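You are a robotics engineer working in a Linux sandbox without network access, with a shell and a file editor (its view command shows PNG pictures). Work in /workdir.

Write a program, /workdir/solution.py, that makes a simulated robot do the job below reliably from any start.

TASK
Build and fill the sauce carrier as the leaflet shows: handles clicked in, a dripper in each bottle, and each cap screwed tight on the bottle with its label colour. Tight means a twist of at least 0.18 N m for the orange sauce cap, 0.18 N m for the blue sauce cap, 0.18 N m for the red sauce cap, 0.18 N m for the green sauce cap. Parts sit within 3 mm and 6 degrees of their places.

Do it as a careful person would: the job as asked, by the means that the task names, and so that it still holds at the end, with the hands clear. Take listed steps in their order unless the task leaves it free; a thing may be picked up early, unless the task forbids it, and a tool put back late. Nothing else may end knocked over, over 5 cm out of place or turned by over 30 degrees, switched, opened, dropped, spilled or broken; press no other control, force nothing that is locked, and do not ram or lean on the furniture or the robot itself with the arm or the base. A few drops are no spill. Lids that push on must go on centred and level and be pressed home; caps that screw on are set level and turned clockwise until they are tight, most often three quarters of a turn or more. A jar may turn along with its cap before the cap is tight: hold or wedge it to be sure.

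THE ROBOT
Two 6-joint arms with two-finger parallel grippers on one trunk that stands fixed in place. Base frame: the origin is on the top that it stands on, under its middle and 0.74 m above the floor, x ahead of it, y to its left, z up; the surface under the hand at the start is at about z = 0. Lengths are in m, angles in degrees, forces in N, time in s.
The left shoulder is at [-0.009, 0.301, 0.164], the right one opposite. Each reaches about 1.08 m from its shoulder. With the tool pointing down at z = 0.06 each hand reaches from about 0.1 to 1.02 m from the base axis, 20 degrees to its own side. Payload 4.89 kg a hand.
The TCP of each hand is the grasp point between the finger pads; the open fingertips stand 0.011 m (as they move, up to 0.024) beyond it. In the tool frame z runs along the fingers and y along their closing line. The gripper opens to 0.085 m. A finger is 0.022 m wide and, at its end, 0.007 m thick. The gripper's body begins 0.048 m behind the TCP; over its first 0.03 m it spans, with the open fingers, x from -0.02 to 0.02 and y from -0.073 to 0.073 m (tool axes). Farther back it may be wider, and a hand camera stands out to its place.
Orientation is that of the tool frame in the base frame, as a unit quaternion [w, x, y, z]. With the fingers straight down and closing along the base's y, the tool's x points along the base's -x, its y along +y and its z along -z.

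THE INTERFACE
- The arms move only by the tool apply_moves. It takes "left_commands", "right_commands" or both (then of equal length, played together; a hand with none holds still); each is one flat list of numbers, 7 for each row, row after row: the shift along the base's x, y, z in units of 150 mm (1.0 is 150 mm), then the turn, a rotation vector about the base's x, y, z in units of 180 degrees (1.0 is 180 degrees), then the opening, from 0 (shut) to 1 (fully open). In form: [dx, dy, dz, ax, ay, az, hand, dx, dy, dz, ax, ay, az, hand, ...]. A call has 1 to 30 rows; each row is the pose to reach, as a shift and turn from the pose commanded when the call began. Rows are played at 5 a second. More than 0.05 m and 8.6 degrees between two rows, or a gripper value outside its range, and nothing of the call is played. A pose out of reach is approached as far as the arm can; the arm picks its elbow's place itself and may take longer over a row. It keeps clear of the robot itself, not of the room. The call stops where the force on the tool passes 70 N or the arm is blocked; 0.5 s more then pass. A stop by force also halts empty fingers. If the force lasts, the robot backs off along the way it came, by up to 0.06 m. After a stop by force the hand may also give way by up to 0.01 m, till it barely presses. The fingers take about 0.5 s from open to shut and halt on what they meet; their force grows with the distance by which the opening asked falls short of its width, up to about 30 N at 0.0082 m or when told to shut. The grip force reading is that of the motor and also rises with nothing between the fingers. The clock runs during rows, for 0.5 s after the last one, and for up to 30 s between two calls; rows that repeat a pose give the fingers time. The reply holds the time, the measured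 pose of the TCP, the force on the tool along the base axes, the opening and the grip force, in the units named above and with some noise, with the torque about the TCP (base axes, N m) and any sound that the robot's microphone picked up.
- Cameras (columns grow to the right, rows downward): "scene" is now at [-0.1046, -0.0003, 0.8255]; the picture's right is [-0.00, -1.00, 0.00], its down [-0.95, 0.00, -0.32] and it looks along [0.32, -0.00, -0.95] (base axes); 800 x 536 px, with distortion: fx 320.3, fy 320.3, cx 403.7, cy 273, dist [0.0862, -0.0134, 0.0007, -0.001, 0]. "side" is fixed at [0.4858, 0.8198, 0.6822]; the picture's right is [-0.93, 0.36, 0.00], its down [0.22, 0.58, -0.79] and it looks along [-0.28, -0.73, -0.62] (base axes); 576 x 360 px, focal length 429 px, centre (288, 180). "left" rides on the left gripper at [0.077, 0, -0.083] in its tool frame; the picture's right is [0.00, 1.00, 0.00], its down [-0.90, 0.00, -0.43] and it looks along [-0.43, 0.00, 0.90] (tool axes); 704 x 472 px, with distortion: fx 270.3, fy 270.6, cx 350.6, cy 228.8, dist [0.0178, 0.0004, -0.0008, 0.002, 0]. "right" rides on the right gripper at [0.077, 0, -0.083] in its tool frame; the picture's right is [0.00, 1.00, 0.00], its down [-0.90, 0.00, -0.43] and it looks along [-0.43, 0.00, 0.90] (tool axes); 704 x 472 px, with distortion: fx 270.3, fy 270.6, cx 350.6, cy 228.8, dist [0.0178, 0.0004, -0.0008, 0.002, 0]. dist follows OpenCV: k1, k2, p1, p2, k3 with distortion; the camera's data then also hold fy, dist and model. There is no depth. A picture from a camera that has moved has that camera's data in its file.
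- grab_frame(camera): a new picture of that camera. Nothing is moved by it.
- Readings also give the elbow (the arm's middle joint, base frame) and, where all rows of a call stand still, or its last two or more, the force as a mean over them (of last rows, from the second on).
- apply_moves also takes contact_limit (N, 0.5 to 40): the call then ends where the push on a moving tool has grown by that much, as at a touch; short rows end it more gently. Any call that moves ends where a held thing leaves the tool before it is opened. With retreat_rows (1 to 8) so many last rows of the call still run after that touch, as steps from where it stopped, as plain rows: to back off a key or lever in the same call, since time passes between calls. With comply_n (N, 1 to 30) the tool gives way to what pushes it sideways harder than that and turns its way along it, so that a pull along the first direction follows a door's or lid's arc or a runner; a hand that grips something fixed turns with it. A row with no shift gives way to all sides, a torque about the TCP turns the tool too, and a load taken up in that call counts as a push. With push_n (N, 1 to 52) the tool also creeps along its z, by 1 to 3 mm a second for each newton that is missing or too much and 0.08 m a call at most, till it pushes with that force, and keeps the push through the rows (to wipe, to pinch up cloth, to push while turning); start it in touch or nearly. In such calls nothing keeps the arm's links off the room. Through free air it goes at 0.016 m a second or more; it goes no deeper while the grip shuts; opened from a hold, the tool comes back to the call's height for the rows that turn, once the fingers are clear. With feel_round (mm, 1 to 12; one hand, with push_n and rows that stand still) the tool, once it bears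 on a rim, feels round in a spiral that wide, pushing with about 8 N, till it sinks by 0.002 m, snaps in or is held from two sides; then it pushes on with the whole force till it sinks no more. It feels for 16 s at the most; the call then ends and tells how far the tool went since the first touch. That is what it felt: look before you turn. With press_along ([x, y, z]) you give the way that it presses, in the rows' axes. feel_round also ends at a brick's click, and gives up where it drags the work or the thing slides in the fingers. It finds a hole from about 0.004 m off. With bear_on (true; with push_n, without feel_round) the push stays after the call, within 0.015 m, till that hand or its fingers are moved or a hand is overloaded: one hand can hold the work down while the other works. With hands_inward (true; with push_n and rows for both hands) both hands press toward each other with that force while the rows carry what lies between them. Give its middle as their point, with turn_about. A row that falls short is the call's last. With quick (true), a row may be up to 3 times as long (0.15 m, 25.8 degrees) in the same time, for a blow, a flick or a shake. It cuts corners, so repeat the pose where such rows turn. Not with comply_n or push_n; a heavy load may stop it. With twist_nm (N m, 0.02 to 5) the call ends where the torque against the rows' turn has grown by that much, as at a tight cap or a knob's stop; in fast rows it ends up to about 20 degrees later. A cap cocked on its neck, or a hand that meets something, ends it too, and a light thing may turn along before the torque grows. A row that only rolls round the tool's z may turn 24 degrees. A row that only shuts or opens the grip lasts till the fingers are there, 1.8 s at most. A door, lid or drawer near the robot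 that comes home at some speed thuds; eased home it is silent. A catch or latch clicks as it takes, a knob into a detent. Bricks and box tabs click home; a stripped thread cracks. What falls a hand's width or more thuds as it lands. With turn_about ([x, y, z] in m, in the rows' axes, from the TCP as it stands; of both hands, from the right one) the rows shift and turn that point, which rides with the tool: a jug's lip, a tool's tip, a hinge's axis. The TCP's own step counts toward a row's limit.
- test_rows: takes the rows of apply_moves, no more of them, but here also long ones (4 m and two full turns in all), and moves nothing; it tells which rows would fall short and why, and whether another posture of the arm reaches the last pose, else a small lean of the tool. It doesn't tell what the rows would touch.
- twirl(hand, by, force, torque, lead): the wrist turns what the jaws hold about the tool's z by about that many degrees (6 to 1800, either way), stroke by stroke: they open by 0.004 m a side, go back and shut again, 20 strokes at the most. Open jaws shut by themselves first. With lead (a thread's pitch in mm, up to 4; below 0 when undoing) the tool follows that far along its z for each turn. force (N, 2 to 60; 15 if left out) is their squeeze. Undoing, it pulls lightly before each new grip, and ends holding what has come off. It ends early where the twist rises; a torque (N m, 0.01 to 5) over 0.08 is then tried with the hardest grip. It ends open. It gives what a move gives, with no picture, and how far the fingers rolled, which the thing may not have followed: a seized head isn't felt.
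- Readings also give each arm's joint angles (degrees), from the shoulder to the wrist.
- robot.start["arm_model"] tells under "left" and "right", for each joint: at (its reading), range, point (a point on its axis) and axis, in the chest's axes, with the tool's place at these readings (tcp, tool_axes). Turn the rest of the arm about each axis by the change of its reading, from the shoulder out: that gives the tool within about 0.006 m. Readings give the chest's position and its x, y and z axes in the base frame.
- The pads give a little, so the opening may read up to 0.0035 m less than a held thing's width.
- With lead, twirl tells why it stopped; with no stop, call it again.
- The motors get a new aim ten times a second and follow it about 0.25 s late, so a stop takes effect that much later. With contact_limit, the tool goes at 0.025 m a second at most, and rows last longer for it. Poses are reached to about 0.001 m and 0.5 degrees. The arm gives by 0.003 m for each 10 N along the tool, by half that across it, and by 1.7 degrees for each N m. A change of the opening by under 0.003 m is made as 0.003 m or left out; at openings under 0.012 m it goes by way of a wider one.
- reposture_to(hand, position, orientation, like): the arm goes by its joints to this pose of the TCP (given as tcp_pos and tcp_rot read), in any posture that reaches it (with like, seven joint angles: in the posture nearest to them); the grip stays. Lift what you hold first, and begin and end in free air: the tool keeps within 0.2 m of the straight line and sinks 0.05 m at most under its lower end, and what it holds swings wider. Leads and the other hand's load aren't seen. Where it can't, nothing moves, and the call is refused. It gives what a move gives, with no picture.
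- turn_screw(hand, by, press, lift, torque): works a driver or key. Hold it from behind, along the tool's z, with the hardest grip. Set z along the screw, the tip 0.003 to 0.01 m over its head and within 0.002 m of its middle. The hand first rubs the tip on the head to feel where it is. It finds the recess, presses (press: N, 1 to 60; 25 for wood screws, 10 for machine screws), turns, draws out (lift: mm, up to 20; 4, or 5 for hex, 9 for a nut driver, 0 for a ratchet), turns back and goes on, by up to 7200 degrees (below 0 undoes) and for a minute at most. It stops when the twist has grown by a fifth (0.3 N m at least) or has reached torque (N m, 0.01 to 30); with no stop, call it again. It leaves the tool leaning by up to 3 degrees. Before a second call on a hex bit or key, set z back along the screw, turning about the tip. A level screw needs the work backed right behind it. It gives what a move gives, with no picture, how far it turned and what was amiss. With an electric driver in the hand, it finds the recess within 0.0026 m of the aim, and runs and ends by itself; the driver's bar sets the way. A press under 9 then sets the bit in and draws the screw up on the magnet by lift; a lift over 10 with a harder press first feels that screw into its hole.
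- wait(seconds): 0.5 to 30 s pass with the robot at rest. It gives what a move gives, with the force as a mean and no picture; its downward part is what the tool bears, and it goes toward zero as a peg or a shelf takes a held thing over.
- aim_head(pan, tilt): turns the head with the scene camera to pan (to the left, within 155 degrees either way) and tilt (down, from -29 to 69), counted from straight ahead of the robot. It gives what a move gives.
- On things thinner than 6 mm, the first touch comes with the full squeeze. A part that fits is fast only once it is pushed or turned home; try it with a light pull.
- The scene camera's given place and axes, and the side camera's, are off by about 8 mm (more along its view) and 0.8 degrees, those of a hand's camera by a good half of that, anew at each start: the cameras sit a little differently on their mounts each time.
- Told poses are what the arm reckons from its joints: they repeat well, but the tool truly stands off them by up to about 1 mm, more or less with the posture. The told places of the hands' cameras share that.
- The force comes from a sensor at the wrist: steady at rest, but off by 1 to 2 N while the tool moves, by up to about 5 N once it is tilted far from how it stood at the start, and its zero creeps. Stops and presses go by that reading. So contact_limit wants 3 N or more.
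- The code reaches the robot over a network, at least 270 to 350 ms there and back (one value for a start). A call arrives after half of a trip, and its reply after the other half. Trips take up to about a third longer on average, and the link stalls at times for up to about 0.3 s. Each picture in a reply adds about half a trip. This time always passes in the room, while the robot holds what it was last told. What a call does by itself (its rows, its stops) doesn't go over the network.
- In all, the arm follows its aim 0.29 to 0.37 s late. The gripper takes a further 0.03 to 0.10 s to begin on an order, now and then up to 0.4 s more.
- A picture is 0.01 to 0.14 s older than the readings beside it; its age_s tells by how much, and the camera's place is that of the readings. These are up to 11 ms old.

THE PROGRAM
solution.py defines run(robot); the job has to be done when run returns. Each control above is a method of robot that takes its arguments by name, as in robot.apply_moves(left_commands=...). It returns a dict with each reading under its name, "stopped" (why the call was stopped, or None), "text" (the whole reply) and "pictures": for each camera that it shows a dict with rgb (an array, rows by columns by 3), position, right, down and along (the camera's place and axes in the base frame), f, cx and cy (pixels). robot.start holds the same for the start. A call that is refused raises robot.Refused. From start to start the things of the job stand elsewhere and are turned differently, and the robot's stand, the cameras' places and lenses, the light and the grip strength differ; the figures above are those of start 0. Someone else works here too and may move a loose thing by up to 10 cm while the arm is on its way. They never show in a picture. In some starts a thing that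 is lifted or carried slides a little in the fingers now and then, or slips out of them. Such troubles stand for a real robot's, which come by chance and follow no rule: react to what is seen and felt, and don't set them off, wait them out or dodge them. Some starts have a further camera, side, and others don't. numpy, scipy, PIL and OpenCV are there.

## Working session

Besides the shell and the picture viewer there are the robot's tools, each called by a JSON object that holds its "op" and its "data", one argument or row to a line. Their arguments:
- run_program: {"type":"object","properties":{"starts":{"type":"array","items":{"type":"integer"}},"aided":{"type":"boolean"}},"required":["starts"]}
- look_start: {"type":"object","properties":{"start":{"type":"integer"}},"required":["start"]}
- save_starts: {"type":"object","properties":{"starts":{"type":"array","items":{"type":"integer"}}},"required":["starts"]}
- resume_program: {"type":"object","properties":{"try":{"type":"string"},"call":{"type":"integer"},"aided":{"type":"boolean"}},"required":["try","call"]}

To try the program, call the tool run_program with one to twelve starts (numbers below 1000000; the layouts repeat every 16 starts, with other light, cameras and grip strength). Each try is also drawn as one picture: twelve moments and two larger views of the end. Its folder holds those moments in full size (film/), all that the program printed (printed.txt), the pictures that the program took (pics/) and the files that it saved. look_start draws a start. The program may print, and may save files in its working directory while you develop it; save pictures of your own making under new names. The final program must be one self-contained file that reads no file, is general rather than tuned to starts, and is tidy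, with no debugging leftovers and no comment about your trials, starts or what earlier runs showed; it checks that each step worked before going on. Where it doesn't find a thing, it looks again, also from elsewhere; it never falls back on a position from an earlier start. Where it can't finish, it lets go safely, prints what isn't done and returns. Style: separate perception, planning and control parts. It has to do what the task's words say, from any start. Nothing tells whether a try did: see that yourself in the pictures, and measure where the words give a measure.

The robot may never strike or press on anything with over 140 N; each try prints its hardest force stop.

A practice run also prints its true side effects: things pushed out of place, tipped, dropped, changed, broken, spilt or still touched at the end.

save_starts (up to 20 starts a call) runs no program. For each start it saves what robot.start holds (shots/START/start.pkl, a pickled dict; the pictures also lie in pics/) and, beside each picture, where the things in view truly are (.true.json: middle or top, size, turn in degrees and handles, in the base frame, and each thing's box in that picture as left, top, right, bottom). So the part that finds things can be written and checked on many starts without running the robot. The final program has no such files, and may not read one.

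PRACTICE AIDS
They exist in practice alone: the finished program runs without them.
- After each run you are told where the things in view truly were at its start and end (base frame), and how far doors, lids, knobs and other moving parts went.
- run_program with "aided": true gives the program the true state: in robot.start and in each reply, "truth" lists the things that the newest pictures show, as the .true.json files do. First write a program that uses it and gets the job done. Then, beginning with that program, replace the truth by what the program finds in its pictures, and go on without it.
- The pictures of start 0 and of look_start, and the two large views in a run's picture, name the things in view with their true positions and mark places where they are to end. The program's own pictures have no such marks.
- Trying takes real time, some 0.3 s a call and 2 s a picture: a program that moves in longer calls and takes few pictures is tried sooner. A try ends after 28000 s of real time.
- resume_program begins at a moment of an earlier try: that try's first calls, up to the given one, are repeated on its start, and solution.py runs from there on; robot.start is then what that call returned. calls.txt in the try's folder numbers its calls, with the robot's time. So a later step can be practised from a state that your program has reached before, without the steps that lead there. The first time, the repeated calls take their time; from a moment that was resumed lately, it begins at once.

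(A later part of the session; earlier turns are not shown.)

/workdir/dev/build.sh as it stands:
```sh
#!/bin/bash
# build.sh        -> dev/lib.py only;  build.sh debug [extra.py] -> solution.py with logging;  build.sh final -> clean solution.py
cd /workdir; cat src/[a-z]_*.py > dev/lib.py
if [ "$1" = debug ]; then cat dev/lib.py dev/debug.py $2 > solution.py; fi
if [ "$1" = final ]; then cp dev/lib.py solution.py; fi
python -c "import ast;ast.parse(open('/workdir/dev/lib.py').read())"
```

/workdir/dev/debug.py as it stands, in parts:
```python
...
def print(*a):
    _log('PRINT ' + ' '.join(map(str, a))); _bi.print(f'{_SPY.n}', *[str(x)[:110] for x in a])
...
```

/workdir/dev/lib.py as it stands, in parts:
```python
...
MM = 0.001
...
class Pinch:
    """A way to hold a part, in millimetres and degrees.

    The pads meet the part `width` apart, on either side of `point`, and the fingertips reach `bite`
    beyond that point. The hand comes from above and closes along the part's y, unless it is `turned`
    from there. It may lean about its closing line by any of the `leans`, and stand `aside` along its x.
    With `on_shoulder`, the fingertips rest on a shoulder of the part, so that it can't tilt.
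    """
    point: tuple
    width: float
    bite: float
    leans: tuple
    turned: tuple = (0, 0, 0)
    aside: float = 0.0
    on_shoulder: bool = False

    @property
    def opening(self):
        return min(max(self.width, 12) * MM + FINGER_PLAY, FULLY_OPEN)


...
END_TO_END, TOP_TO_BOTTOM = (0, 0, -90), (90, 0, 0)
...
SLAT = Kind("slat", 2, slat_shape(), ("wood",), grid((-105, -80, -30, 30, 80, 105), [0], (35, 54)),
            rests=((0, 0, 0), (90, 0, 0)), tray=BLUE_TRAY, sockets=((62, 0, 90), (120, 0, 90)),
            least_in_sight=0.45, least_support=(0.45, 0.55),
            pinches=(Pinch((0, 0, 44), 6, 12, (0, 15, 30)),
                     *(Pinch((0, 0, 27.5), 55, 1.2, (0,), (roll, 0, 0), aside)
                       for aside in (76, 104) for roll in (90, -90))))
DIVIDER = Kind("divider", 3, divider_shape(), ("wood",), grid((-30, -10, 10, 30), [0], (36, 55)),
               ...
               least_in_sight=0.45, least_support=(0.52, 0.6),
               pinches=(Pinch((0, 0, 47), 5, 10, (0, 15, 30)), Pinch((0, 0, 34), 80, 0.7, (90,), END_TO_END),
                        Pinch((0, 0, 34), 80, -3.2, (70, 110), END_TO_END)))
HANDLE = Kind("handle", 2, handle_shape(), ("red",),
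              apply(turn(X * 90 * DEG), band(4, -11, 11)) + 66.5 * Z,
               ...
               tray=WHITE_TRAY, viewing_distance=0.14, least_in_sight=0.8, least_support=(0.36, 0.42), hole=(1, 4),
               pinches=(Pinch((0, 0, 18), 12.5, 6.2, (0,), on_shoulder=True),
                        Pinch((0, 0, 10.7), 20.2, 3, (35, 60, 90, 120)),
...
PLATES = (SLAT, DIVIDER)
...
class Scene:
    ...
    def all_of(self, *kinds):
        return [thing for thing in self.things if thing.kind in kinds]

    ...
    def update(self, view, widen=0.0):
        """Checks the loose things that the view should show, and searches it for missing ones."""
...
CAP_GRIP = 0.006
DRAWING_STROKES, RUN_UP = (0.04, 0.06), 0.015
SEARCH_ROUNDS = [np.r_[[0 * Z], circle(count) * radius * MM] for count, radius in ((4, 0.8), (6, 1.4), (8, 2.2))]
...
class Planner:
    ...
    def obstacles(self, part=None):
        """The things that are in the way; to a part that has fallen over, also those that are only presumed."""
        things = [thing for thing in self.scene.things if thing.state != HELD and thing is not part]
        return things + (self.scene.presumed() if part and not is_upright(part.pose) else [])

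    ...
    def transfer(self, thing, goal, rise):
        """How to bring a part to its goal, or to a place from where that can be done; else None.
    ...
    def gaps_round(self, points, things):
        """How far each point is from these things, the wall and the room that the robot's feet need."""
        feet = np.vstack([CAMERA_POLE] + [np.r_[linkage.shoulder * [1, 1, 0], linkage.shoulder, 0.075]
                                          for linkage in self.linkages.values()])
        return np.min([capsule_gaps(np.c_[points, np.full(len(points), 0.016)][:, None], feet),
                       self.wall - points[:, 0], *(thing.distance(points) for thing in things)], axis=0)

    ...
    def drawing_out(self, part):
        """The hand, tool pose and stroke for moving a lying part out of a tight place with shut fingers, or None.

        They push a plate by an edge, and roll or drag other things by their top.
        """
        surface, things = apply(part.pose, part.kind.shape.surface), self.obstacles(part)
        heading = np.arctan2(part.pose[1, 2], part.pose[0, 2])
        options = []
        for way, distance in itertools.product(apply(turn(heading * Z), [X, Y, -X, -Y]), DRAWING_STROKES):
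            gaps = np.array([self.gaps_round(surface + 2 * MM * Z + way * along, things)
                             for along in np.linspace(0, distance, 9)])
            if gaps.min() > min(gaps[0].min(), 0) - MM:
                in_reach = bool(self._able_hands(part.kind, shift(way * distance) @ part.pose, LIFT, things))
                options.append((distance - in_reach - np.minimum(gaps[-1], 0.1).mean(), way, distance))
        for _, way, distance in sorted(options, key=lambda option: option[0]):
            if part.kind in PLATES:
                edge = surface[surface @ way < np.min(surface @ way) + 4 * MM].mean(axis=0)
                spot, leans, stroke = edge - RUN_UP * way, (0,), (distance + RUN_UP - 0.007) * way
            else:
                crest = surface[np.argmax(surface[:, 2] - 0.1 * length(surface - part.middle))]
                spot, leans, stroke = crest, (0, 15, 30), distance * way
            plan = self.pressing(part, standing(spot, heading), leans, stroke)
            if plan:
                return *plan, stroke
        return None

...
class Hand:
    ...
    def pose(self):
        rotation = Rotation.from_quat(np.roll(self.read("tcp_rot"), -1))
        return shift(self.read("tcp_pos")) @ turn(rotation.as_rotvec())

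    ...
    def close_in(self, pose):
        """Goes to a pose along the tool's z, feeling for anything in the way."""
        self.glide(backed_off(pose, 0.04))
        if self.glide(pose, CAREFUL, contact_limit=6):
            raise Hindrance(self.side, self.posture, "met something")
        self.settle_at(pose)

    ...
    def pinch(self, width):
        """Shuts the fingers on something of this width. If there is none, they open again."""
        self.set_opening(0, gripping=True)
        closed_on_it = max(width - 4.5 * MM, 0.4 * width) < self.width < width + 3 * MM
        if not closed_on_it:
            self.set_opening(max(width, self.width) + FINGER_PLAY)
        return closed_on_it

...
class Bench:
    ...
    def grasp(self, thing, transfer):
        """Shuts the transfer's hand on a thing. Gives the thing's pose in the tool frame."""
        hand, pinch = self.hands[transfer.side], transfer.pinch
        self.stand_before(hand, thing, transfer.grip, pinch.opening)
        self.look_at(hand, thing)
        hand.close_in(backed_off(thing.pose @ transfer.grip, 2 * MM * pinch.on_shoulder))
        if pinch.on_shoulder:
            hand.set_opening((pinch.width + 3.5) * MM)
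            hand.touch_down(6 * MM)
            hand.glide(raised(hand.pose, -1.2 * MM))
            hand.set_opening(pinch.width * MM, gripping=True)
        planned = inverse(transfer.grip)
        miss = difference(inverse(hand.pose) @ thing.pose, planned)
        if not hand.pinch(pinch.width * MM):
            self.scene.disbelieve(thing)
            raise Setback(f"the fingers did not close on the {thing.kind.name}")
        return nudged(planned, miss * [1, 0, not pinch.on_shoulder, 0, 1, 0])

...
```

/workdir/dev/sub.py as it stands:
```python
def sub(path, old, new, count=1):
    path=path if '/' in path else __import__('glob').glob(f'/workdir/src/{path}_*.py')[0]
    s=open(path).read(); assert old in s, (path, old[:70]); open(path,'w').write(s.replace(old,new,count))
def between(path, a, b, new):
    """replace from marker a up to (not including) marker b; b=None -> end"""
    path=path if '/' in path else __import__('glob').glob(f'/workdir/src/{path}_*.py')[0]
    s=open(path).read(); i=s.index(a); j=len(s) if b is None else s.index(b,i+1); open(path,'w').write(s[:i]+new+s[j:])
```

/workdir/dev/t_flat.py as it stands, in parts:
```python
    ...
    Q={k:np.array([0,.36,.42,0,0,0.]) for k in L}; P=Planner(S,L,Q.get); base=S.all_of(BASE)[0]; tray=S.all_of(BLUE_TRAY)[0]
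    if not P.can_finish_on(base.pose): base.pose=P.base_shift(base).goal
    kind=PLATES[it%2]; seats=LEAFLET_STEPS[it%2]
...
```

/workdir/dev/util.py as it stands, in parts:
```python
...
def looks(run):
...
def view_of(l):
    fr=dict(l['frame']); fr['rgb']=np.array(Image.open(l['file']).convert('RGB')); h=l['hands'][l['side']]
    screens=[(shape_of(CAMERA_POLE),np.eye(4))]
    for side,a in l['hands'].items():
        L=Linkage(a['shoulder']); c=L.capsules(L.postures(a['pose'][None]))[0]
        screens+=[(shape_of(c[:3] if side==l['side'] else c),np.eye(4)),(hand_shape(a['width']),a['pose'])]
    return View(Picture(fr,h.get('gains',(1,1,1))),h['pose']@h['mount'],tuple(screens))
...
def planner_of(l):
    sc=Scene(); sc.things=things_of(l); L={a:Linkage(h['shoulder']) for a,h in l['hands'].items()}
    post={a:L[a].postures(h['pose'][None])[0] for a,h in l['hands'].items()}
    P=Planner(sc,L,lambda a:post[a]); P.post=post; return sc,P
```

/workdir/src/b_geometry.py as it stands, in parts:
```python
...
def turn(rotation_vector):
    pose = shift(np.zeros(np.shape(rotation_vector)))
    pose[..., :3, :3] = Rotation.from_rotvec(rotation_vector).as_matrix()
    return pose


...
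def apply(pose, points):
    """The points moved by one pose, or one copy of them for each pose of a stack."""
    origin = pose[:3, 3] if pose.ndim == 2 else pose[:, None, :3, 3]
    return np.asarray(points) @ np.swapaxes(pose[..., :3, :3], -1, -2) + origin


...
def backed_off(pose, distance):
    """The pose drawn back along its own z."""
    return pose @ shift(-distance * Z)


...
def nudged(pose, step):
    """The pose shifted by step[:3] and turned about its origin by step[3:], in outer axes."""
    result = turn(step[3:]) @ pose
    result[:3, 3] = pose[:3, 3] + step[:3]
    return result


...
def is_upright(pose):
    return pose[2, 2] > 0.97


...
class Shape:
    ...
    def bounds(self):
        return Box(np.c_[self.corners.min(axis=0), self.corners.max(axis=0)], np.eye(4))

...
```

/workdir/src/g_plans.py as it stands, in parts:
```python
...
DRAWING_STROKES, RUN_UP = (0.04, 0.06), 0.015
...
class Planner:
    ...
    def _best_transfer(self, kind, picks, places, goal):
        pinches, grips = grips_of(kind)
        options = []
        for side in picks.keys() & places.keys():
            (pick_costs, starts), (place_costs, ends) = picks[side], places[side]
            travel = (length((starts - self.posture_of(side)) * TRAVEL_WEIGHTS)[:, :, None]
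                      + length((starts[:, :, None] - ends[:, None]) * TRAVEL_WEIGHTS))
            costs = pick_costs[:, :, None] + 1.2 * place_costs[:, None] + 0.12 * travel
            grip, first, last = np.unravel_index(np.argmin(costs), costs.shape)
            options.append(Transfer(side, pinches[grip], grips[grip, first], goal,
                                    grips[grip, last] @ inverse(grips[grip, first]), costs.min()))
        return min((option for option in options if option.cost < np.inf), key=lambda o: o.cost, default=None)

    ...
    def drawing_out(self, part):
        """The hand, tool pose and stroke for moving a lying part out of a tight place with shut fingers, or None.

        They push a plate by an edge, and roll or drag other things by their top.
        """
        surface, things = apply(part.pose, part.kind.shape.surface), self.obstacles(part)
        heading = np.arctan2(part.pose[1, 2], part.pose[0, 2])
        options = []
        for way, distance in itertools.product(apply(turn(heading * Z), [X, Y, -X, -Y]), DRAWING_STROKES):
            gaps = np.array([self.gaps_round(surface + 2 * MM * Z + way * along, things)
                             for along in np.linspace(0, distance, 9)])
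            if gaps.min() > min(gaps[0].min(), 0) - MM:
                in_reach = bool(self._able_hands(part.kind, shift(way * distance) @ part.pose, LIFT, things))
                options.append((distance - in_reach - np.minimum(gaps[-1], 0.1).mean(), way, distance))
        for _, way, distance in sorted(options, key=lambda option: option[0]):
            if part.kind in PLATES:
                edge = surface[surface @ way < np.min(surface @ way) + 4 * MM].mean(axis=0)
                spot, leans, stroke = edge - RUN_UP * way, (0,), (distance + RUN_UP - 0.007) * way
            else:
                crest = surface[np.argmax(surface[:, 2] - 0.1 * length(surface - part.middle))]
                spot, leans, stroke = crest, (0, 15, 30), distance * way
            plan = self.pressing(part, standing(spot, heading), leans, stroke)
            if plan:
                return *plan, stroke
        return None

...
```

{"op": "run_program", "data": {
  "starts": [134,131,258,249,250,252],
  "aided": true
}}

```text
start 134: the program ran to its end; ended at 682 s after 288 calls; force stops 0; side effects: none; picture: runs/044_start134/film.png
truly, at the start (base frame, m): sauce carrier base middle [0.304, 0.518, 0.036], turned -158.0 degrees; notched side slat middle [0.454, 0.843, 0.032], turned -91.0 degrees; notched side slat middle [0.396, 0.843, 0.032], turned -91.0 degrees; divider middle [0.335, 0.932, 0.032], turned -91.0 degrees; divider middle [0.334, 0.844, 0.032], turned -91.0 degrees; divider middle [0.333, 0.756, 0.032], turned -91.0 degrees; comeback sauce bottle middle [0.3, 0.19, 0.075], turned -90.0 degrees; white dripper middle [0.44, 0.34, 0.015], turned -90.0 degrees; ranch sauce bottle middle [0.44, 0.19, 0.075], turned -90.0 degrees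; white dripper middle [0.37, 0.34, 0.015], turned -90.0 degrees; hot pepper sauce bottle middle [0.243, 0.105, 0.071], turned -89.0 degrees; white dripper middle [0.3, 0.34, 0.015], turned -90.0 degrees; green tomato sauce bottle middle [0.37, 0.19, 0.075], turned -90.0 degrees; white dripper middle [0.23, 0.34, 0.015], turned -90.0 degrees; wire carrier handle middle [0.255, 0.905, 0.041], turned -1.0 degrees; wire carrier handle middle [0.253, 0.785, 0.041], turned -1.0 degrees
truly, at the end (base frame, m): sauce carrier base middle [0.334, 0.545, 0.036], turned 160.0 degrees; notched side slat middle [0.345, 0.574, 0.04], turned -20.0 degrees; notched side slat middle [0.324, 0.516, 0.04], turned -20.0 degrees; divider middle [0.335, 0.546, 0.04], turned -111.0 degrees; divider middle [0.388, 0.526, 0.04], turned -110.0 degrees; divider middle [0.282, 0.565, 0.04], turned -110.0 degrees; comeback sauce bottle middle [0.3, 0.19, 0.075], turned -90.0 degrees; white dripper middle [0.44, 0.34, 0.015], turned -90.0 degrees; ranch sauce bottle middle [0.44, 0.19, 0.075], turned -90.0 degrees; white dripper middle [0.37, 0.34, 0.015], turned -90.0 degrees; hot pepper sauce bottle middle [0.243, 0.105, 0.071], turned -89.0 degrees; white dripper middle [0.3, 0.34, 0.015], turned -90.0 degrees; green tomato sauce bottle middle [0.37, 0.19, 0.075], turned -90.0 degrees; white dripper middle [0.23, 0.34, 0.015], turned -90.0 degrees; wire carrier handle middle [0.255, 0.905, 0.041], turned -1.0 degrees; wire carrier handle middle [0.254, 0.785, 0.041], turned -1.0 degrees
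50 INJECT flat slat toward [-1.  0.  0.]
55 Setback: the slat slipped out of the fingers.
91 Setback: no hand can bring the slat.
102 Setback: no hand can bring the slat.
202 INJECT flat divider toward [ 1.  -0.   0.2]
207 Setback: the divider slipped out of the fingers.
288 Not done: orange bottle, blue bottle, red bottle, green bottle, orange dripper, blue dripper, red dripper, gre
calls 288 sim 682 cpu 146

start 131: the program ran to its end; ended at 212 s after 92 calls; force stops 0; side effects: none; picture: runs/044_start131/film.png
truly, at the start (base frame, m): sauce carrier base middle [0.332, 0.142, 0.036], turned -84.0 degrees; notched side slat middle [0.455, 0.45, 0.032], turned -90.0 degrees; notched side slat middle [0.397, 0.45, 0.032], turned -90.0 degrees; divider middle [0.335, 0.538, 0.032], turned -90.0 degrees; divider middle [0.335, 0.45, 0.032], turned -90.0 degrees; divider middle [0.335, 0.362, 0.032], turned -90.0 degrees; comeback sauce bottle middle [0.3, -0.21, 0.075], turned -90.0 degrees; white dripper middle [0.44, -0.06, 0.015], turned -90.0 degrees; ranch sauce bottle middle [0.44, -0.21, 0.075], turned -90.0 degrees; white dripper middle [0.37, -0.06, 0.015], turned -90.0 degrees; hot pepper sauce bottle middle [0.091, -0.132, 0.071], turned 27.0 degrees; white dripper middle [0.3, -0.06, 0.015], turned -90.0 degrees; green tomato sauce bottle middle [0.37, -0.21, 0.075], turned -90.0 degrees; white dripper middle [0.23, -0.06, 0.015], turned -90.0 degrees; wire carrier handle middle [0.255, 0.51, 0.041], turned 0.0 degrees; wire carrier handle middle [0.255, 0.39, 0.041], turned 0.0 degrees
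truly, at the end (base frame, m): sauce carrier base middle [0.333, 0.143, 0.036], turned -84.0 degrees; notched side slat middle [0.303, 0.139, 0.04], turned -84.0 degrees; notched side slat middle [0.319, 0.419, 0.019], turned -94.0 degrees; divider middle [0.296, 0.542, 0.032], turned -94.0 degrees; divider middle [0.289, 0.454, 0.032], turned -94.0 degrees; divider middle [0.282, 0.366, 0.032], turned -94.0 degrees; comeback sauce bottle middle [0.3, -0.21, 0.075], turned -90.0 degrees; white dripper middle [0.44, -0.06, 0.015], turned -90.0 degrees; ranch sauce bottle middle [0.44, -0.21, 0.075], turned -90.0 degrees; white dripper middle [0.37, -0.06, 0.015], turned -90.0 degrees; hot pepper sauce bottle middle [0.091, -0.132, 0.071], turned 27.0 degrees; white dripper middle [0.3, -0.06, 0.015], turned -90.0 degrees; green tomato sauce bottle middle [0.37, -0.21, 0.075], turned -90.0 degrees; white dripper middle [0.23, -0.06, 0.015], turned -90.0 degrees; wire carrier handle middle [0.218, 0.52, 0.041], turned -5.0 degrees; wire carrier handle middle [0.209, 0.401, 0.041], turned -4.0 degrees
55 INJECT flat slat toward [-1.  0.  0.]
60 Setback: the slat slipped out of the fingers.
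71 Setback: no hand can bring the slat.
81 Setback: no hand can bring the slat.
85 Setback: no hand can bring the slat.
87 Setback: no hand can bring the slat.
88 Setback: no hand can bring the slat.
89 Setback: no hand can bring the slat.
90 Setback: no hand can bring the slat.
92 Not done: slat, divider, divider, divider, orange bottle, blue bottle, red bottle, green bottle, orange drippe
calls 92 sim 212 cpu 45

start 258: the program ran to its end; ended at 624 s after 255 calls; force stops 0; side effects: none; picture: runs/044_start258/film.png
truly, at the start (base frame, m): sauce carrier base middle [0.309, 0.59, 0.036], turned -91.0 degrees; notched side slat middle [0.405, 0.9, 0.032], turned -90.0 degrees; notched side slat middle [0.347, 0.9, 0.032], turned -90.0 degrees; divider middle [0.285, 0.988, 0.032], turned -90.0 degrees; divider middle [0.285, 0.9, 0.032], turned -90.0 degrees; divider middle [0.285, 0.812, 0.032], turned -90.0 degrees; comeback sauce bottle middle [0.251, 0.24, 0.075], turned -90.0 degrees; white dripper middle [0.391, 0.389, 0.015], turned -90.0 degrees; ranch sauce bottle middle [0.391, 0.239, 0.075], turned -90.0 degrees; hot pepper sauce bottle middle [0.039, 0.13, 0.023], turned 169.0 degrees; green tomato sauce bottle middle [0.321, 0.24, 0.075], turned -90.0 degrees; white dripper middle [0.181, 0.39, 0.015], turned -90.0 degrees; wire carrier handle middle [0.205, 0.96, 0.041], turned 0.0 degrees; wire carrier handle middle [0.205, 0.84, 0.041], turned 0.0 degrees; orange sauce cap middle [0.321, 0.315, 0.019], turned -90.0 degrees; blue sauce cap middle [0.18, 0.215, 0.019], turned -97.0 degrees
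truly, at the end (base frame, m): sauce carrier base middle [0.309, 0.59, 0.036], turned -91.0 degrees; notched side slat middle [0.339, 0.588, 0.04], turned 89.0 degrees; notched side slat middle [0.278, 0.589, 0.04], turned -91.0 degrees; divider middle [0.308, 0.531, 0.04], turned 179.0 degrees; divider middle [0.309, 0.646, 0.04], turned -1.0 degrees; divider middle [0.308, 0.588, 0.04], turned 179.0 degrees; comeback sauce bottle middle [0.251, 0.24, 0.075], turned -90.0 degrees; white dripper middle [0.391, 0.389, 0.015], turned -90.0 degrees; ranch sauce bottle middle [0.391, 0.239, 0.075], turned -90.0 degrees; white dripper middle [0.321, 0.39, 0.015], turned -90.0 degrees; hot pepper sauce bottle middle [0.039, 0.13, 0.023], turned 169.0 degrees; white dripper middle [0.251, 0.39, 0.015], turned -90.0 degrees; green tomato sauce bottle middle [0.321, 0.24, 0.075], turned -90.0 degrees; white dripper middle [0.181, 0.39, 0.015], turned -90.0 degrees; wire carrier handle middle [0.205, 0.96, 0.041], turned 0.0 degrees; wire carrier handle middle [0.205, 0.84, 0.041], turned 0.0 degrees
59 INJECT flat slat toward [ 1. -0. -0.]
64 Setback: the slat slipped out of the fingers.
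162 INJECT flat divider toward [-1.  0.  0.]
167 Setback: the divider slipped out of the fingers.
255 Not done: orange bottle, blue bottle, red bottle, green bottle, orange dripper, blue dripper, red dripper, gre
calls 255 sim 624 cpu 76

start 249: the program ran to its end; ended at 935 s after 352 calls; force stops 2, the hardest at 73 N; side effects: none; picture: runs/044_start249/film.png
truly, at the start (base frame, m): sauce carrier base middle [0.309, 0.582, 0.036], turned 18.0 degrees; notched side slat middle [0.455, 0.85, 0.032], turned -90.0 degrees; notched side slat middle [0.397, 0.85, 0.032], turned -90.0 degrees; divider middle [0.335, 0.938, 0.032], turned -90.0 degrees; divider middle [0.335, 0.85, 0.032], turned -90.0 degrees; divider middle [0.335, 0.762, 0.032], turned -90.0 degrees; comeback sauce bottle middle [0.3, 0.19, 0.075], turned -90.0 degrees; white dripper middle [0.44, 0.34, 0.015], turned -90.0 degrees; ranch sauce bottle middle [0.44, 0.19, 0.075], turned -90.0 degrees; white dripper middle [0.37, 0.34, 0.015], turned -90.0 degrees; hot pepper sauce bottle middle [0.1, 0.165, 0.071], turned 31.0 degrees; white dripper middle [0.3, 0.34, 0.015], turned -90.0 degrees; green tomato sauce bottle middle [0.37, 0.19, 0.075], turned -90.0 degrees; white dripper middle [0.23, 0.34, 0.015], turned -90.0 degrees; wire carrier handle middle [0.255, 0.91, 0.041], turned 0.0 degrees; wire carrier handle middle [0.255, 0.79, 0.041], turned 0.0 degrees
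truly, at the end (base frame, m): sauce carrier base middle [0.338, 0.589, 0.036], turned 6.0 degrees; notched side slat middle [0.34, 0.559, 0.04], turned 6.0 degrees; notched side slat middle [0.334, 0.62, 0.04], turned 6.0 degrees; divider middle [0.28, 0.584, 0.04], turned -84.0 degrees; divider middle [0.393, 0.595, 0.04], turned -84.0 degrees; divider middle [0.336, 0.589, 0.04], turned -84.0 degrees; comeback sauce bottle middle [0.3, 0.19, 0.075], turned -90.0 degrees; white dripper middle [0.44, 0.34, 0.015], turned -90.0 degrees; ranch sauce bottle middle [0.44, 0.19, 0.075], turned -90.0 degrees; white dripper middle [0.37, 0.34, 0.015], turned -90.0 degrees; hot pepper sauce bottle middle [0.1, 0.165, 0.071], turned 31.0 degrees; white dripper middle [0.3, 0.34, 0.015], turned -90.0 degrees; green tomato sauce bottle middle [0.37, 0.19, 0.075], turned -90.0 degrees; white dripper middle [0.23, 0.34, 0.015], turned -90.0 degrees; wire carrier handle middle [0.255, 0.91, 0.041], turned 0.0 degrees; wire carrier handle middle [0.255, 0.79, 0.041], turned 0.0 degrees
43 INJECT flat slat toward [-1. -0.  0.]
48 Setback: the slat slipped out of the fingers.
103 Setback: the fingers did not close on the slat.
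115 Setback: no hand can bring the slat.
210 INJECT flat divider toward [-1.  -0.  -0.2]
215 Setback: the divider slipped out of the fingers.
226 Setback: the divider slipped out of the fingers.
233 Setback: the divider slipped out of the fingers.
293 Setback: the right arm stopped in row 2 (right hand): the force on the tool passed its limit at 70 N (the read
303 Setback: the right arm stopped in row 2 (right hand): the force on the tool passed its limit at 73 N (the read
352 Not done: orange bottle, blue bottle, red bottle, green bottle, orange dripper, blue dripper, red dripper, gre
calls 352 sim 935 cpu 241

start 250: the program ran to its end; ended at 606 s after 254 calls; force stops 0; side effects: none; picture: runs/044_start250/film.png
truly, at the start (base frame, m): sauce carrier base middle [0.333, 0.497, 0.036], turned -111.0 degrees; notched side slat middle [0.405, 0.8, 0.032], turned -90.0 degrees; notched side slat middle [0.347, 0.8, 0.032], turned -90.0 degrees; divider middle [0.285, 0.888, 0.032], turned -90.0 degrees; divider middle [0.285, 0.8, 0.032], turned -90.0 degrees; divider middle [0.285, 0.712, 0.032], turned -90.0 degrees; comeback sauce bottle middle [0.25, 0.14, 0.075], turned -90.0 degrees; white dripper middle [0.39, 0.29, 0.015], turned -90.0 degrees; ranch sauce bottle middle [0.39, 0.14, 0.075], turned -90.0 degrees; white dripper middle [0.32, 0.29, 0.015], turned -90.0 degrees; hot pepper sauce bottle middle [0.079, 0.103, 0.071], turned -165.0 degrees; white dripper middle [0.25, 0.29, 0.015], turned -90.0 degrees; green tomato sauce bottle middle [0.32, 0.14, 0.075], turned -90.0 degrees; white dripper middle [0.18, 0.29, 0.015], turned -90.0 degrees; wire carrier handle middle [0.205, 0.86, 0.041], turned 0.0 degrees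; wire carrier handle middle [0.205, 0.74, 0.041], turned 0.0 degrees
truly, at the end (base frame, m): sauce carrier base middle [0.333, 0.5, 0.036], turned -111.0 degrees; notched side slat middle [0.361, 0.49, 0.04], turned -111.0 degrees; notched side slat middle [0.304, 0.512, 0.04], turned -111.0 degrees; divider middle [0.313, 0.448, 0.04], turned 159.0 degrees; divider middle [0.352, 0.555, 0.04], turned -21.0 degrees; divider middle [0.332, 0.502, 0.04], turned 159.0 degrees; comeback sauce bottle middle [0.25, 0.14, 0.075], turned -90.0 degrees; white dripper middle [0.39, 0.29, 0.015], turned -90.0 degrees; ranch sauce bottle middle [0.39, 0.14, 0.075], turned -90.0 degrees; white dripper middle [0.32, 0.29, 0.015], turned -90.0 degrees; hot pepper sauce bottle middle [0.079, 0.103, 0.071], turned -165.0 degrees; white dripper middle [0.25, 0.29, 0.015], turned -90.0 degrees; green tomato sauce bottle middle [0.32, 0.14, 0.075], turned -90.0 degrees; white dripper middle [0.18, 0.29, 0.015], turned -90.0 degrees; wire carrier handle middle [0.205, 0.86, 0.041], turned 0.0 degrees; wire carrier handle middle [0.205, 0.74, 0.041], turned 0.0 degrees
44 INJECT flat slat toward [ 1.  0. -0.]
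49 Setback: the slat slipped out of the fingers.
146 INJECT flat divider toward [-1. -0.  0.]
151 Setback: the divider slipped out of the fingers.
192 Setback: the fingers did not close on the divider.
254 Not done: orange bottle, blue bottle, red bottle, green bottle, orange dripper, blue dripper, red dripper, gre
calls 254 sim 605 cpu 68

start 252: the program ran to its end; ended at 545 s after 226 calls; force stops 0; side effects: none; picture: runs/044_start252/film.png
truly, at the start (base frame, m): sauce carrier base middle [0.331, 0.283, 0.036], turned 178.0 degrees; notched side slat middle [0.455, 0.65, 0.032], turned -90.0 degrees; notched side slat middle [0.397, 0.65, 0.032], turned -90.0 degrees; divider middle [0.335, 0.738, 0.032], turned -90.0 degrees; divider middle [0.335, 0.65, 0.032], turned -90.0 degrees; divider middle [0.335, 0.562, 0.032], turned -90.0 degrees; comeback sauce bottle middle [0.3, -0.01, 0.075], turned -90.0 degrees; white dripper middle [0.44, 0.14, 0.015], turned -90.0 degrees; ranch sauce bottle middle [0.44, -0.01, 0.075], turned -90.0 degrees; white dripper middle [0.37, 0.14, 0.015], turned -90.0 degrees; hot pepper sauce bottle middle [0.126, -0.041, 0.071], turned 172.0 degrees; white dripper middle [0.3, 0.14, 0.015], turned -90.0 degrees; green tomato sauce bottle middle [0.37, -0.01, 0.075], turned -90.0 degrees; white dripper middle [0.23, 0.14, 0.015], turned -90.0 degrees; wire carrier handle middle [0.255, 0.71, 0.041], turned 0.0 degrees; wire carrier handle middle [0.255, 0.59, 0.041], turned 0.0 degrees
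truly, at the end (base frame, m): sauce carrier base middle [0.336, 0.273, 0.036], turned -168.0 degrees; notched side slat middle [0.343, 0.243, 0.04], turned -168.0 degrees; notched side slat middle [0.331, 0.303, 0.04], turned -168.0 degrees; divider middle [0.392, 0.285, 0.04], turned -78.0 degrees; divider middle [0.281, 0.262, 0.04], turned -78.0 degrees; divider middle [0.337, 0.273, 0.04], turned -78.0 degrees; comeback sauce bottle middle [0.3, -0.01, 0.075], turned -90.0 degrees; white dripper middle [0.44, 0.14, 0.015], turned -90.0 degrees; ranch sauce bottle middle [0.44, -0.01, 0.075], turned -90.0 degrees; white dripper middle [0.37, 0.14, 0.015], turned -90.0 degrees; hot pepper sauce bottle middle [0.126, -0.041, 0.071], turned 172.0 degrees; white dripper middle [0.3, 0.14, 0.015], turned -90.0 degrees; green tomato sauce bottle middle [0.37, -0.01, 0.075], turned -90.0 degrees; white dripper middle [0.23, 0.14, 0.015], turned -90.0 degrees; wire carrier handle middle [0.255, 0.71, 0.041], turned 0.0 degrees; wire carrier handle middle [0.255, 0.59, 0.041], turned 0.0 degrees
65 INJECT flat slat toward [ 1.  0. -0.]
70 Setback: the slat slipped out of the fingers.
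152 INJECT flat divider toward [ 1.  0. -0.]
157 Setback: the divider slipped out of the fingers.
226 Not done: orange bottle, blue bottle, red bottle, green bottle, orange dripper, blue dripper, red dripper, gre
calls 226 sim 544 cpu 74
```

```bash
cd /workdir; awk '$1>=62 && $1<=85' runs/044_start131/log.txt | grep -v "route\|find\|recover" | cut -c1-215 | sed "s/{'stopped.*/STOP/"; echo;  awk '$1>=283 && $1<=303' runs/044_start249/log.txt | grep -v "route" | cut -c1-170 | sed "s/{'stopped.*/STOP/"
```

```text
62 131   update cpu2.7 ~< slat [393.4 451.5  19. ] y-90.5 up0.00 loose> true-est[-1.9 -0.7  0. ] yaw-90.0 tilt90
62 131 draw_out < slat [393.4 451.5  19. ] y-90.5 up0.00 loose>
62 131 stand_before left < slat [393.4 451.5  19. ] y-90.5 up0.00 loose> [-132.7   24.1   22.1] 0
63 141   mv l n14  p[372.9 584.4 113.1] w0.0 F[-0.4 -0.1 -0.1] T[ 0.01 -0.05  0.  ] 
64 141   update cpu0.2 
64 141   closeup True < slat [390.9 451.1  19. ] y-90.3 up0.00 loose> moved[-0.89  0.45  0.8 ] sup0.80 true-est[ 0.6 -0.3  0. ] yaw-90.0 tilt90 cpu0.2
65 144   mv l n3  p[369.2 584.4  83.1] w0.0 F[0.2 0.1 0.7] T[-0.01  0.02  0.01] 
66 146   mv l n9 {'contact_limit': 6} p[369.6 583.6  43.1] w0.0 F[0.7 0.2 0.6] T[-0.04  0.09  0.  ] 
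67 148   mv l n1  p[369.6 583.6  43. ] w0.0 F[0.5 1.1 0.5] T[-0.17  0.05 -0.01] 
68 149   mv l n1  p[369.3 584.5  42.9] w0.0 F[-0.1  0.   0. ] T[ 0.   -0.02 -0.01] 
69 150   mv l n1  p[369.2 584.7  42.9] w0.0 F[0.4 0.5 0.1] T[-0.07  0.05 -0.01] 
70 151   mv l n1  p[369.5 583.6  44. ] w0.0 F[ 0.   0.7 -0.8] T[-0.1   0.   -0.01] 
71 155   mv l n11 {'contact_limit': 6} p[369.1 543.4  44.3] w0.0 F[ 0.   0.2 -0.3] T[-0.01  0.    0.  ] STOP
71 155 PRINT Setback: no hand can bring the slat.
72 157   mv l n5  p[368.8 543.2 113.9] w0.0 F[ 0.   0.8 -0.1] T[-0.12 -0.01 -0.03] 
73 157   update cpu0.2 ~< slat [391.3 418.   19. ] y-90.3 up0.00 loose> true-est[ 0.2 -1.2  0. ] yaw-90.0 tilt90
73 157 draw_out < slat [391.3 418.   19. ] y-90.3 up0.00 loose>
73 157 stand_before left < slat [391.3 418.   19. ] y-90.3 up0.00 loose> [ -0.   24.1 -14.6] 0
74 162   mv l n5  p[405.5 418.4 112.9] w0.0 F[ 0.4  1.1 -0.1] T[-0.16  0.06 -0.03] 
75 162   update cpu0.2 
75 162   closeup True < slat [391.3 418.3  19. ] y-90.3 up0.00 loose> moved[-0. -0.  0.] sup0.76 true-est[ 0.2 -1.5  0. ] yaw-90.0 tilt90 cpu0.2
76 165   mv l n3  p[406.6 418.1  83.1] w0.0 F[0.6 0.6 0. ] T[-0.1   0.1  -0.01] 
77 168   mv l n9 {'contact_limit': 6} p[406.2 417.9  43.1] w0.0 F[0.1 0.3 0.8] T[-0.04  0.02  0.  ] 
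78 169   mv l n1  p[406.  418.9  43.2] w0.0 F[ 0.4 -0.2 -0.1] T[0.02 0.04 0.  ] 
79 170   mv l n1  p[405.3 417.5  43. ] w0.0 F[0.  0.2 0.3] T[-0.04  0.   -0.01] 
80 172   mv l n1  p[405.8 418.5  42.8] w0.0 F[ 0.5 -0.1 -0.3] T[ 0.01  0.06 -0.01] 
81 175   mv l n11 {'contact_limit': 6} p[358.7 418.4  43.3] w0.0 F[ 4.7 -0.6  0.6] T[-0.02  0.07 -0.02] 
81 175 PRINT Setback: no hand can bring the slat.
82 177   mv l n5  p[357.5 418.7 113.2] w0.0 F[-0.1 -0.2  0. ] T[ 0.03 -0.01 -0.01] 
83 177   update cpu5.3 
83 177 go_to_see [0.33 0.44 0.02] 0.2400 []
84 186   mv l n5  p[329.7 440.1 259.8] w0.0 F[ 0.5  0.4 -0.3] T[-0.05  0.07 -0.02] 
85 186   update cpu0.3 ~< slat [346.1 418.1  21.2] y-94.8 up-0.10 loose> true-est[ 0.2 -1.4  0.5] yaw-94.0 tilt90
85 186 draw_out < slat [346.1 418.1  21.2] y-94.8 up-0.10 loose>
85 186 PRINT Setback: no hand can bring the slat.
85 186 go_to_see [0.33 0.44 0.02] 0.2400 []

283 784   mv r n17  p[ 331.7 -748.1  330.3] w84.8 F[-0.8 -0.2  0. ] T[ 0.04 -0.14 -0.03] 
284 788   mv r n17  p[ 468.3 -193.5  317.8] w84.8 F[ 0.  -0.2 -0.2] T[ 0.04 -0.05 -0.03] 
285 791   mv r n11  p[400.5  73.7  84. ] w84.8 F[ 0.  -0.2  0.3] T[ 0.01 -0.06 -0.02] 
286 791   update cpu2.5 
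286 791   closeup True < divider [399.  106.6   2.5] y0.2 up0.00 loose> moved[ 0.  0. -0.] sup0.74 true-est[0.9 0.4 0.5] yaw0.0 tilt90 cpu0.1
287 796   mv r n3  p[399.4  72.6  55.5] w84.8 F[-0.4 -0.1  0.4] T[ 0.01 -0.08 -0.02] 
288 799   mv r n10 {'contact_limit': 6} p[398.7  73.1  14.5] w84.8 F[-0.7 -0.1  0.8] T[ 0.   -0.13 -0.03] 
289 800   mv r n1  p[399.8  72.5  14.7] w84.8 F[-0.4  0.3  0.3] T[-0.04 -0.09 -0.02] 
290 801   mv r n1  p[398.3  72.1  14.6] w84.8 F[-0.3  0.1  0.3] T[-0.01 -0.07 -0.03] 
291 802   mv r n1  p[398.7  73.   15.8] w84.8 F[-0.5 -0.4  0.2] T[ 0.06 -0.11 -0.02] 
292 804   mv r n1  p[399.5  72.4  14.8] w84.8 F[-0.4  0.  -0.1] T[ 0.   -0.09 -0.03] 
293 806   mv r n2  p[398.6  74.5  28.3] w0.0 F[-0.4  0.1  1.3] T[ 0.04 -0.12 -0.02] STOP
293 806 PRINT Setback: the right arm stopped in row 2 (right hand): the force on the tool passed its limit at 70 N (the readings are from after the stop); the commanded p
293 806 recover 
294 808   mv r n5  p[398.9  73.9  98.5] w0.0 F[ 0.   0.1 -0.3] T[-0.01 -0.01 -0.04] {'stops so far': '1, the hardest at 70 N'}
295 808   update cpu2.3 
295 808 find base divider
295 808 pick_up < divider [393.8 109.    2.5] y0.4 up0.00 loose> T(right w80 lean90 c3.36)
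295 808 stand_before right < divider [393.8 109.    2.5] y0.4 up0.00 loose> [-0.  12.3 34. ] 0.0850
296 813   mv r n2  p[394.1  75.1  84.4] w85.3 F[0.2 0.1 0.6] T[ 0.    0.02 -0.03] {'stops so far': '1, the hardest at 70 N'}
297 813   update cpu2.5 
297 813   closeup True < divider [393.9 108.9   2.5] y0.4 up0.00 loose> moved[-0.01 -0.    0.02] sup0.79 true-est[0.9 0.1 0.5] yaw0.0 tilt90 cpu0.1
298 817   mv r n3  p[394.5  75.2  55. ] w85.3 F[-0.2 -0.1  0.4] T[ 0.   -0.05  0.  ] {'stops so far': '1, the hardest at 70 N'}
299 820   mv r n10 {'contact_limit': 6} p[394.   74.6  15.2] w85.3 F[-0.4  0.3  1. ] T[-0.04 -0.1  -0.02] {'stops so far': '1, the hardest at 70 N'}
300 821   mv r n1  p[394.6  75.5  14.4] w85.3 F[-0.1  0.1  0.4] T[-0.04 -0.04 -0.01] {'stops so far': '1, the hardest at 70 N'}
301 822   mv r n1  p[393.9  74.6  14.2] w85.3 F[-0.3 -0.1  0.4] T[ 0.03 -0.07 -0.03] {'stops so far': '1, the hardest at 70 N'}
302 824   mv r n1  p[393.9  74.6  15.2] w85.3 F[-0.1 -0.2  0.2] T[ 0.02 -0.05 -0.02] {'stops so far': '1, the hardest at 70 N'}
303 826   mv r n2  p[393.8  75.8  28.1] w0.0 F[-0.1  0.3  0.5] T[-0.01 -0.1  -0.01] STOP
303 826 PRINT Setback: the right arm stopped in row 2 (right hand): the force on the tool passed its limit at 73 N (the readings are from after the stop); the commanded p
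303 826 recover 
```

```bash
cd /workdir; cat > dev/tmp.py <<'E'
from sub import *
sub('g','''        surface, things = apply(part.pose, part.kind.shape.surface), self.obstacles(part)
        heading = np.arctan2(part.pose[1, 2], part.pose[0, 2])
''','''        shape, things = part.kind.shape, self.obstacles(part)
        surface = apply(part.pose, shape.surface)
        shrinkage = np.minimum(0.008 / (shape.bounds.high - shape.bounds.low), 0.6)
        core = apply(part.pose, shape.surface + shrinkage * (shape.middle - shape.surface))
        heading = np.arctan2(part.pose[1, 2], part.pose[0, 2])
''')
sub('g','''            gaps = np.array([self.gaps_round(surface + 2 * MM * Z + way * along, things)
                             for along in np.linspace(0, distance, 9)])
            if gaps.min() > min(gaps[0].min(), 0) - MM:
''','''            gaps = np.array([self.gaps_round(core + way * along, things) for along in np.linspace(0.005, distance, 9)])
            if gaps.min() > 0:
''')
sub('g','DRAWING_STROKES, RUN_UP = (0.04, 0.06), 0.015','DRAWING_STROKES, RUN_UP = (0.04, 0.06, 0.085), 0.015')
sub('c','''    With `on_shoulder`, the fingertips rest on a shoulder of the part, so that it can't tilt.
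''','''    With `by_feel`, the fingertips first come to rest on a shoulder of the part, or on the ground beside it.
''')
sub('c','on_shoulder: bool','by_feel: bool'); sub('c','on_shoulder=True','by_feel=True')
sub('c','''(0,), (roll, 0, 0), aside)
''','''(0,), (roll, 0, 0), aside, by_feel=True)
''')
sub('c','''               pinches=(Pinch((0, 0, 47), 5, 10, (0, 15, 30)), Pinch((0, 0, 34), 80, 0.7, (90,), END_TO_END),
                        Pinch((0, 0, 34), 80, -3.2, (70, 110), END_TO_END)))''','''               pinches=(Pinch((0, 0, 47), 5, 10, (0, 15, 30)),
                        Pinch((0, 0, 34), 80, 0.7, (90,), END_TO_END, by_feel=True),
                        Pinch((0, 0, 34), 80, -3.2, (70, 110), END_TO_END, by_feel=True)))''')
sub('i','''        hand.close_in(backed_off(thing.pose @ transfer.grip, 2 * MM * pinch.on_shoulder))
        if pinch.on_shoulder:
''','''        hand.close_in(backed_off(thing.pose @ transfer.grip, 2 * MM * pinch.by_feel))
        if pinch.by_feel:
''')
sub('i','''        return nudged(planned, miss * [1, 0, not pinch.on_shoulder, 0, 1, 0])''','''        on_its_shoulder = pinch.by_feel and thing.kind not in PLATES
        return nudged(planned, miss * [1, 0, not on_its_shoulder, 0, 1, 0])''')
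E
cd dev; python tmp.py; cd ..; dev/build.sh; python dev/lint.py; cd dev; cat > tmp2.py <<'E'
from util import *
for run,n in (('044_start131',62),('044_start131',73),('044_start134',90),('044_start249',114)):
    l=min((l for l in looks(run) if l['n']<=n),key=lambda l:n-l['n']); sc,P=planner_of(l); sc.update(view_of(l))
    t=[t for t in sc.all_of(SLAT) if not is_upright(t.pose)]
    if not t: print(run,n,'none'); continue
    t0=time.time(); r=P.drawing_out(t[0]); print(run,n,t[0].middle*1000,r and r[2]*1000,time.time()-t0)
E
python tmp2.py; export OMP_NUM_THREADS=1; sed -i 's/    if not P.can_finish_on(base.pose): base.pose=P.base_shift(base).goal/    if s in (0,4,6,9,12,15): continue/' t_flat.py; timeout 300 python -u t_flat.py 3 80 > /tmp/f1.txt 2>&1 & cd /workdir/dev; timeout 300 python -u t_flat.py 4 80 > /tmp/f2.txt 2>&1; wait; cat /tmp/f1.txt /tmp/f2.txt | grep -E "FAIL|False|rror|push.*push" | sed 's/\[330.*250.\]//'; cat /tmp/f1.txt /tmp/f2.txt | wc -l
```

```text
2687 lines
044_start131 62 [365.92 451.71  19.  ] [ -0.39 -48.     0.  ] 3.4830732345581055
044_start131 73 [363.76 418.17  19.  ] None 3.1808559894561768
044_start134 90 [362.92 845.43  19.  ] [ 0.66 48.    0.  ] 3.248518943786621
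044_start249 114 [365.24 874.63  19.  ] [-0.35 48.    0.  ] 3.182805299758911
3 slat n 0 [147.  -3.] tilt 26: push [ 0. 48.] push [ 0. 48.] push [48. -0.] left aside 76 bite 1.2  routes [2, 2, 1] 9
11 divider n 1 [-32. -87.] tilt 15: NO PUSH FAIL 2
109
```

```bash
cd /workdir; cat > dev/tmp.py <<'E'
from sub import *
sub('g','DRAWING_STROKES, RUN_UP = (0.04, 0.06, 0.085), 0.015','ROLLING_STROKE, PUSHING_STROKES, RUN_UP = 0.04, (0.015, 0.045, 0.07), 0.015')
sub('g','''        options = []
        for way, distance in itertools.product(apply(turn(heading * Z), [X, Y, -X, -Y]), DRAWING_STROKES):
''','''        distances, options = PUSHING_STROKES if part.kind in PLATES else [ROLLING_STROKE], []
        for way, distance in itertools.product(apply(turn(heading * Z), [X, Y, -X, -Y]), distances):
''')
sub('g','options.append((distance - in_reach - np.minimum(gaps[-1], 0.1).mean(), way, distance))','options.append((in_reach * (distance - 1) - np.minimum(gaps[-1], 0.1).mean(), way, distance))')
E
cd dev; python tmp.py; cd ..; dev/build.sh; python dev/lint.py; cd dev; python tmp2.py; cd ..; sed -n '/def drawing_out/,/def can_finish_on/p' src/g_plans.py; dev/build.sh debug
```

```text
2687 lines
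044_start131 62 [365.92 451.71  19.  ] [ -0.43 -53.     0.  ] 2.8665926456451416
044_start131 73 [363.76 418.17  19.  ] [ -0.12 -23.     0.  ] 2.814666986465454
044_start134 90 [362.92 845.43  19.  ] [ 0.73 53.    0.  ] 2.7862188816070557
044_start249 114 [365.24 874.63  19.  ] [-0.39 53.    0.  ] 2.6991488933563232
    def drawing_out(self, part):
        """The hand, tool pose and stroke for moving a lying part out of a tight place with shut fingers, or None.

        They push a plate by an edge, and roll or drag other things by their top.
        """
        shape, things = part.kind.shape, self.obstacles(part)
        surface = apply(part.pose, shape.surface)
        shrinkage = np.minimum(0.008 / (shape.bounds.high - shape.bounds.low), 0.6)
        core = apply(part.pose, shape.surface + shrinkage * (shape.middle - shape.surface))
        heading = np.arctan2(part.pose[1, 2], part.pose[0, 2])
        distances, options = PUSHING_STROKES if part.kind in PLATES else [ROLLING_STROKE], []
        for way, distance in itertools.product(apply(turn(heading * Z), [X, Y, -X, -Y]), distances):
            gaps = np.array([self.gaps_round(core + way * along, things) for along in np.linspace(0.005, distance, 9)])
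            if gaps.min() > 0:
                in_reach = bool(self._able_hands(part.kind, shift(way * distance) @ part.pose, LIFT, things))
                options.append((in_reach * (distance - 1) - np.minimum(gaps[-1], 0.1).mean(), way, distance))
        for _, way, distance in sorted(options, key=lambda option: option[0]):
            if part.kind in PLATES:
                edge = surface[surface @ way < np.min(surface @ way) + 4 * MM].mean(axis=0)
                spot, leans, stroke = edge - RUN_UP * way, (0,), (distance + RUN_UP - 0.007) * way
            else:
                crest = surface[np.argmax(surface[:, 2] - 0.1 * length(surface - part.middle))]
                spot, leans, stroke = crest, (0, 15, 30), distance * way
            plan = self.pressing(part, standing(spot, heading), leans, stroke)
            if plan:
                return *plan, stroke
        return None

    def can_finish_on(self, base_pose):
```

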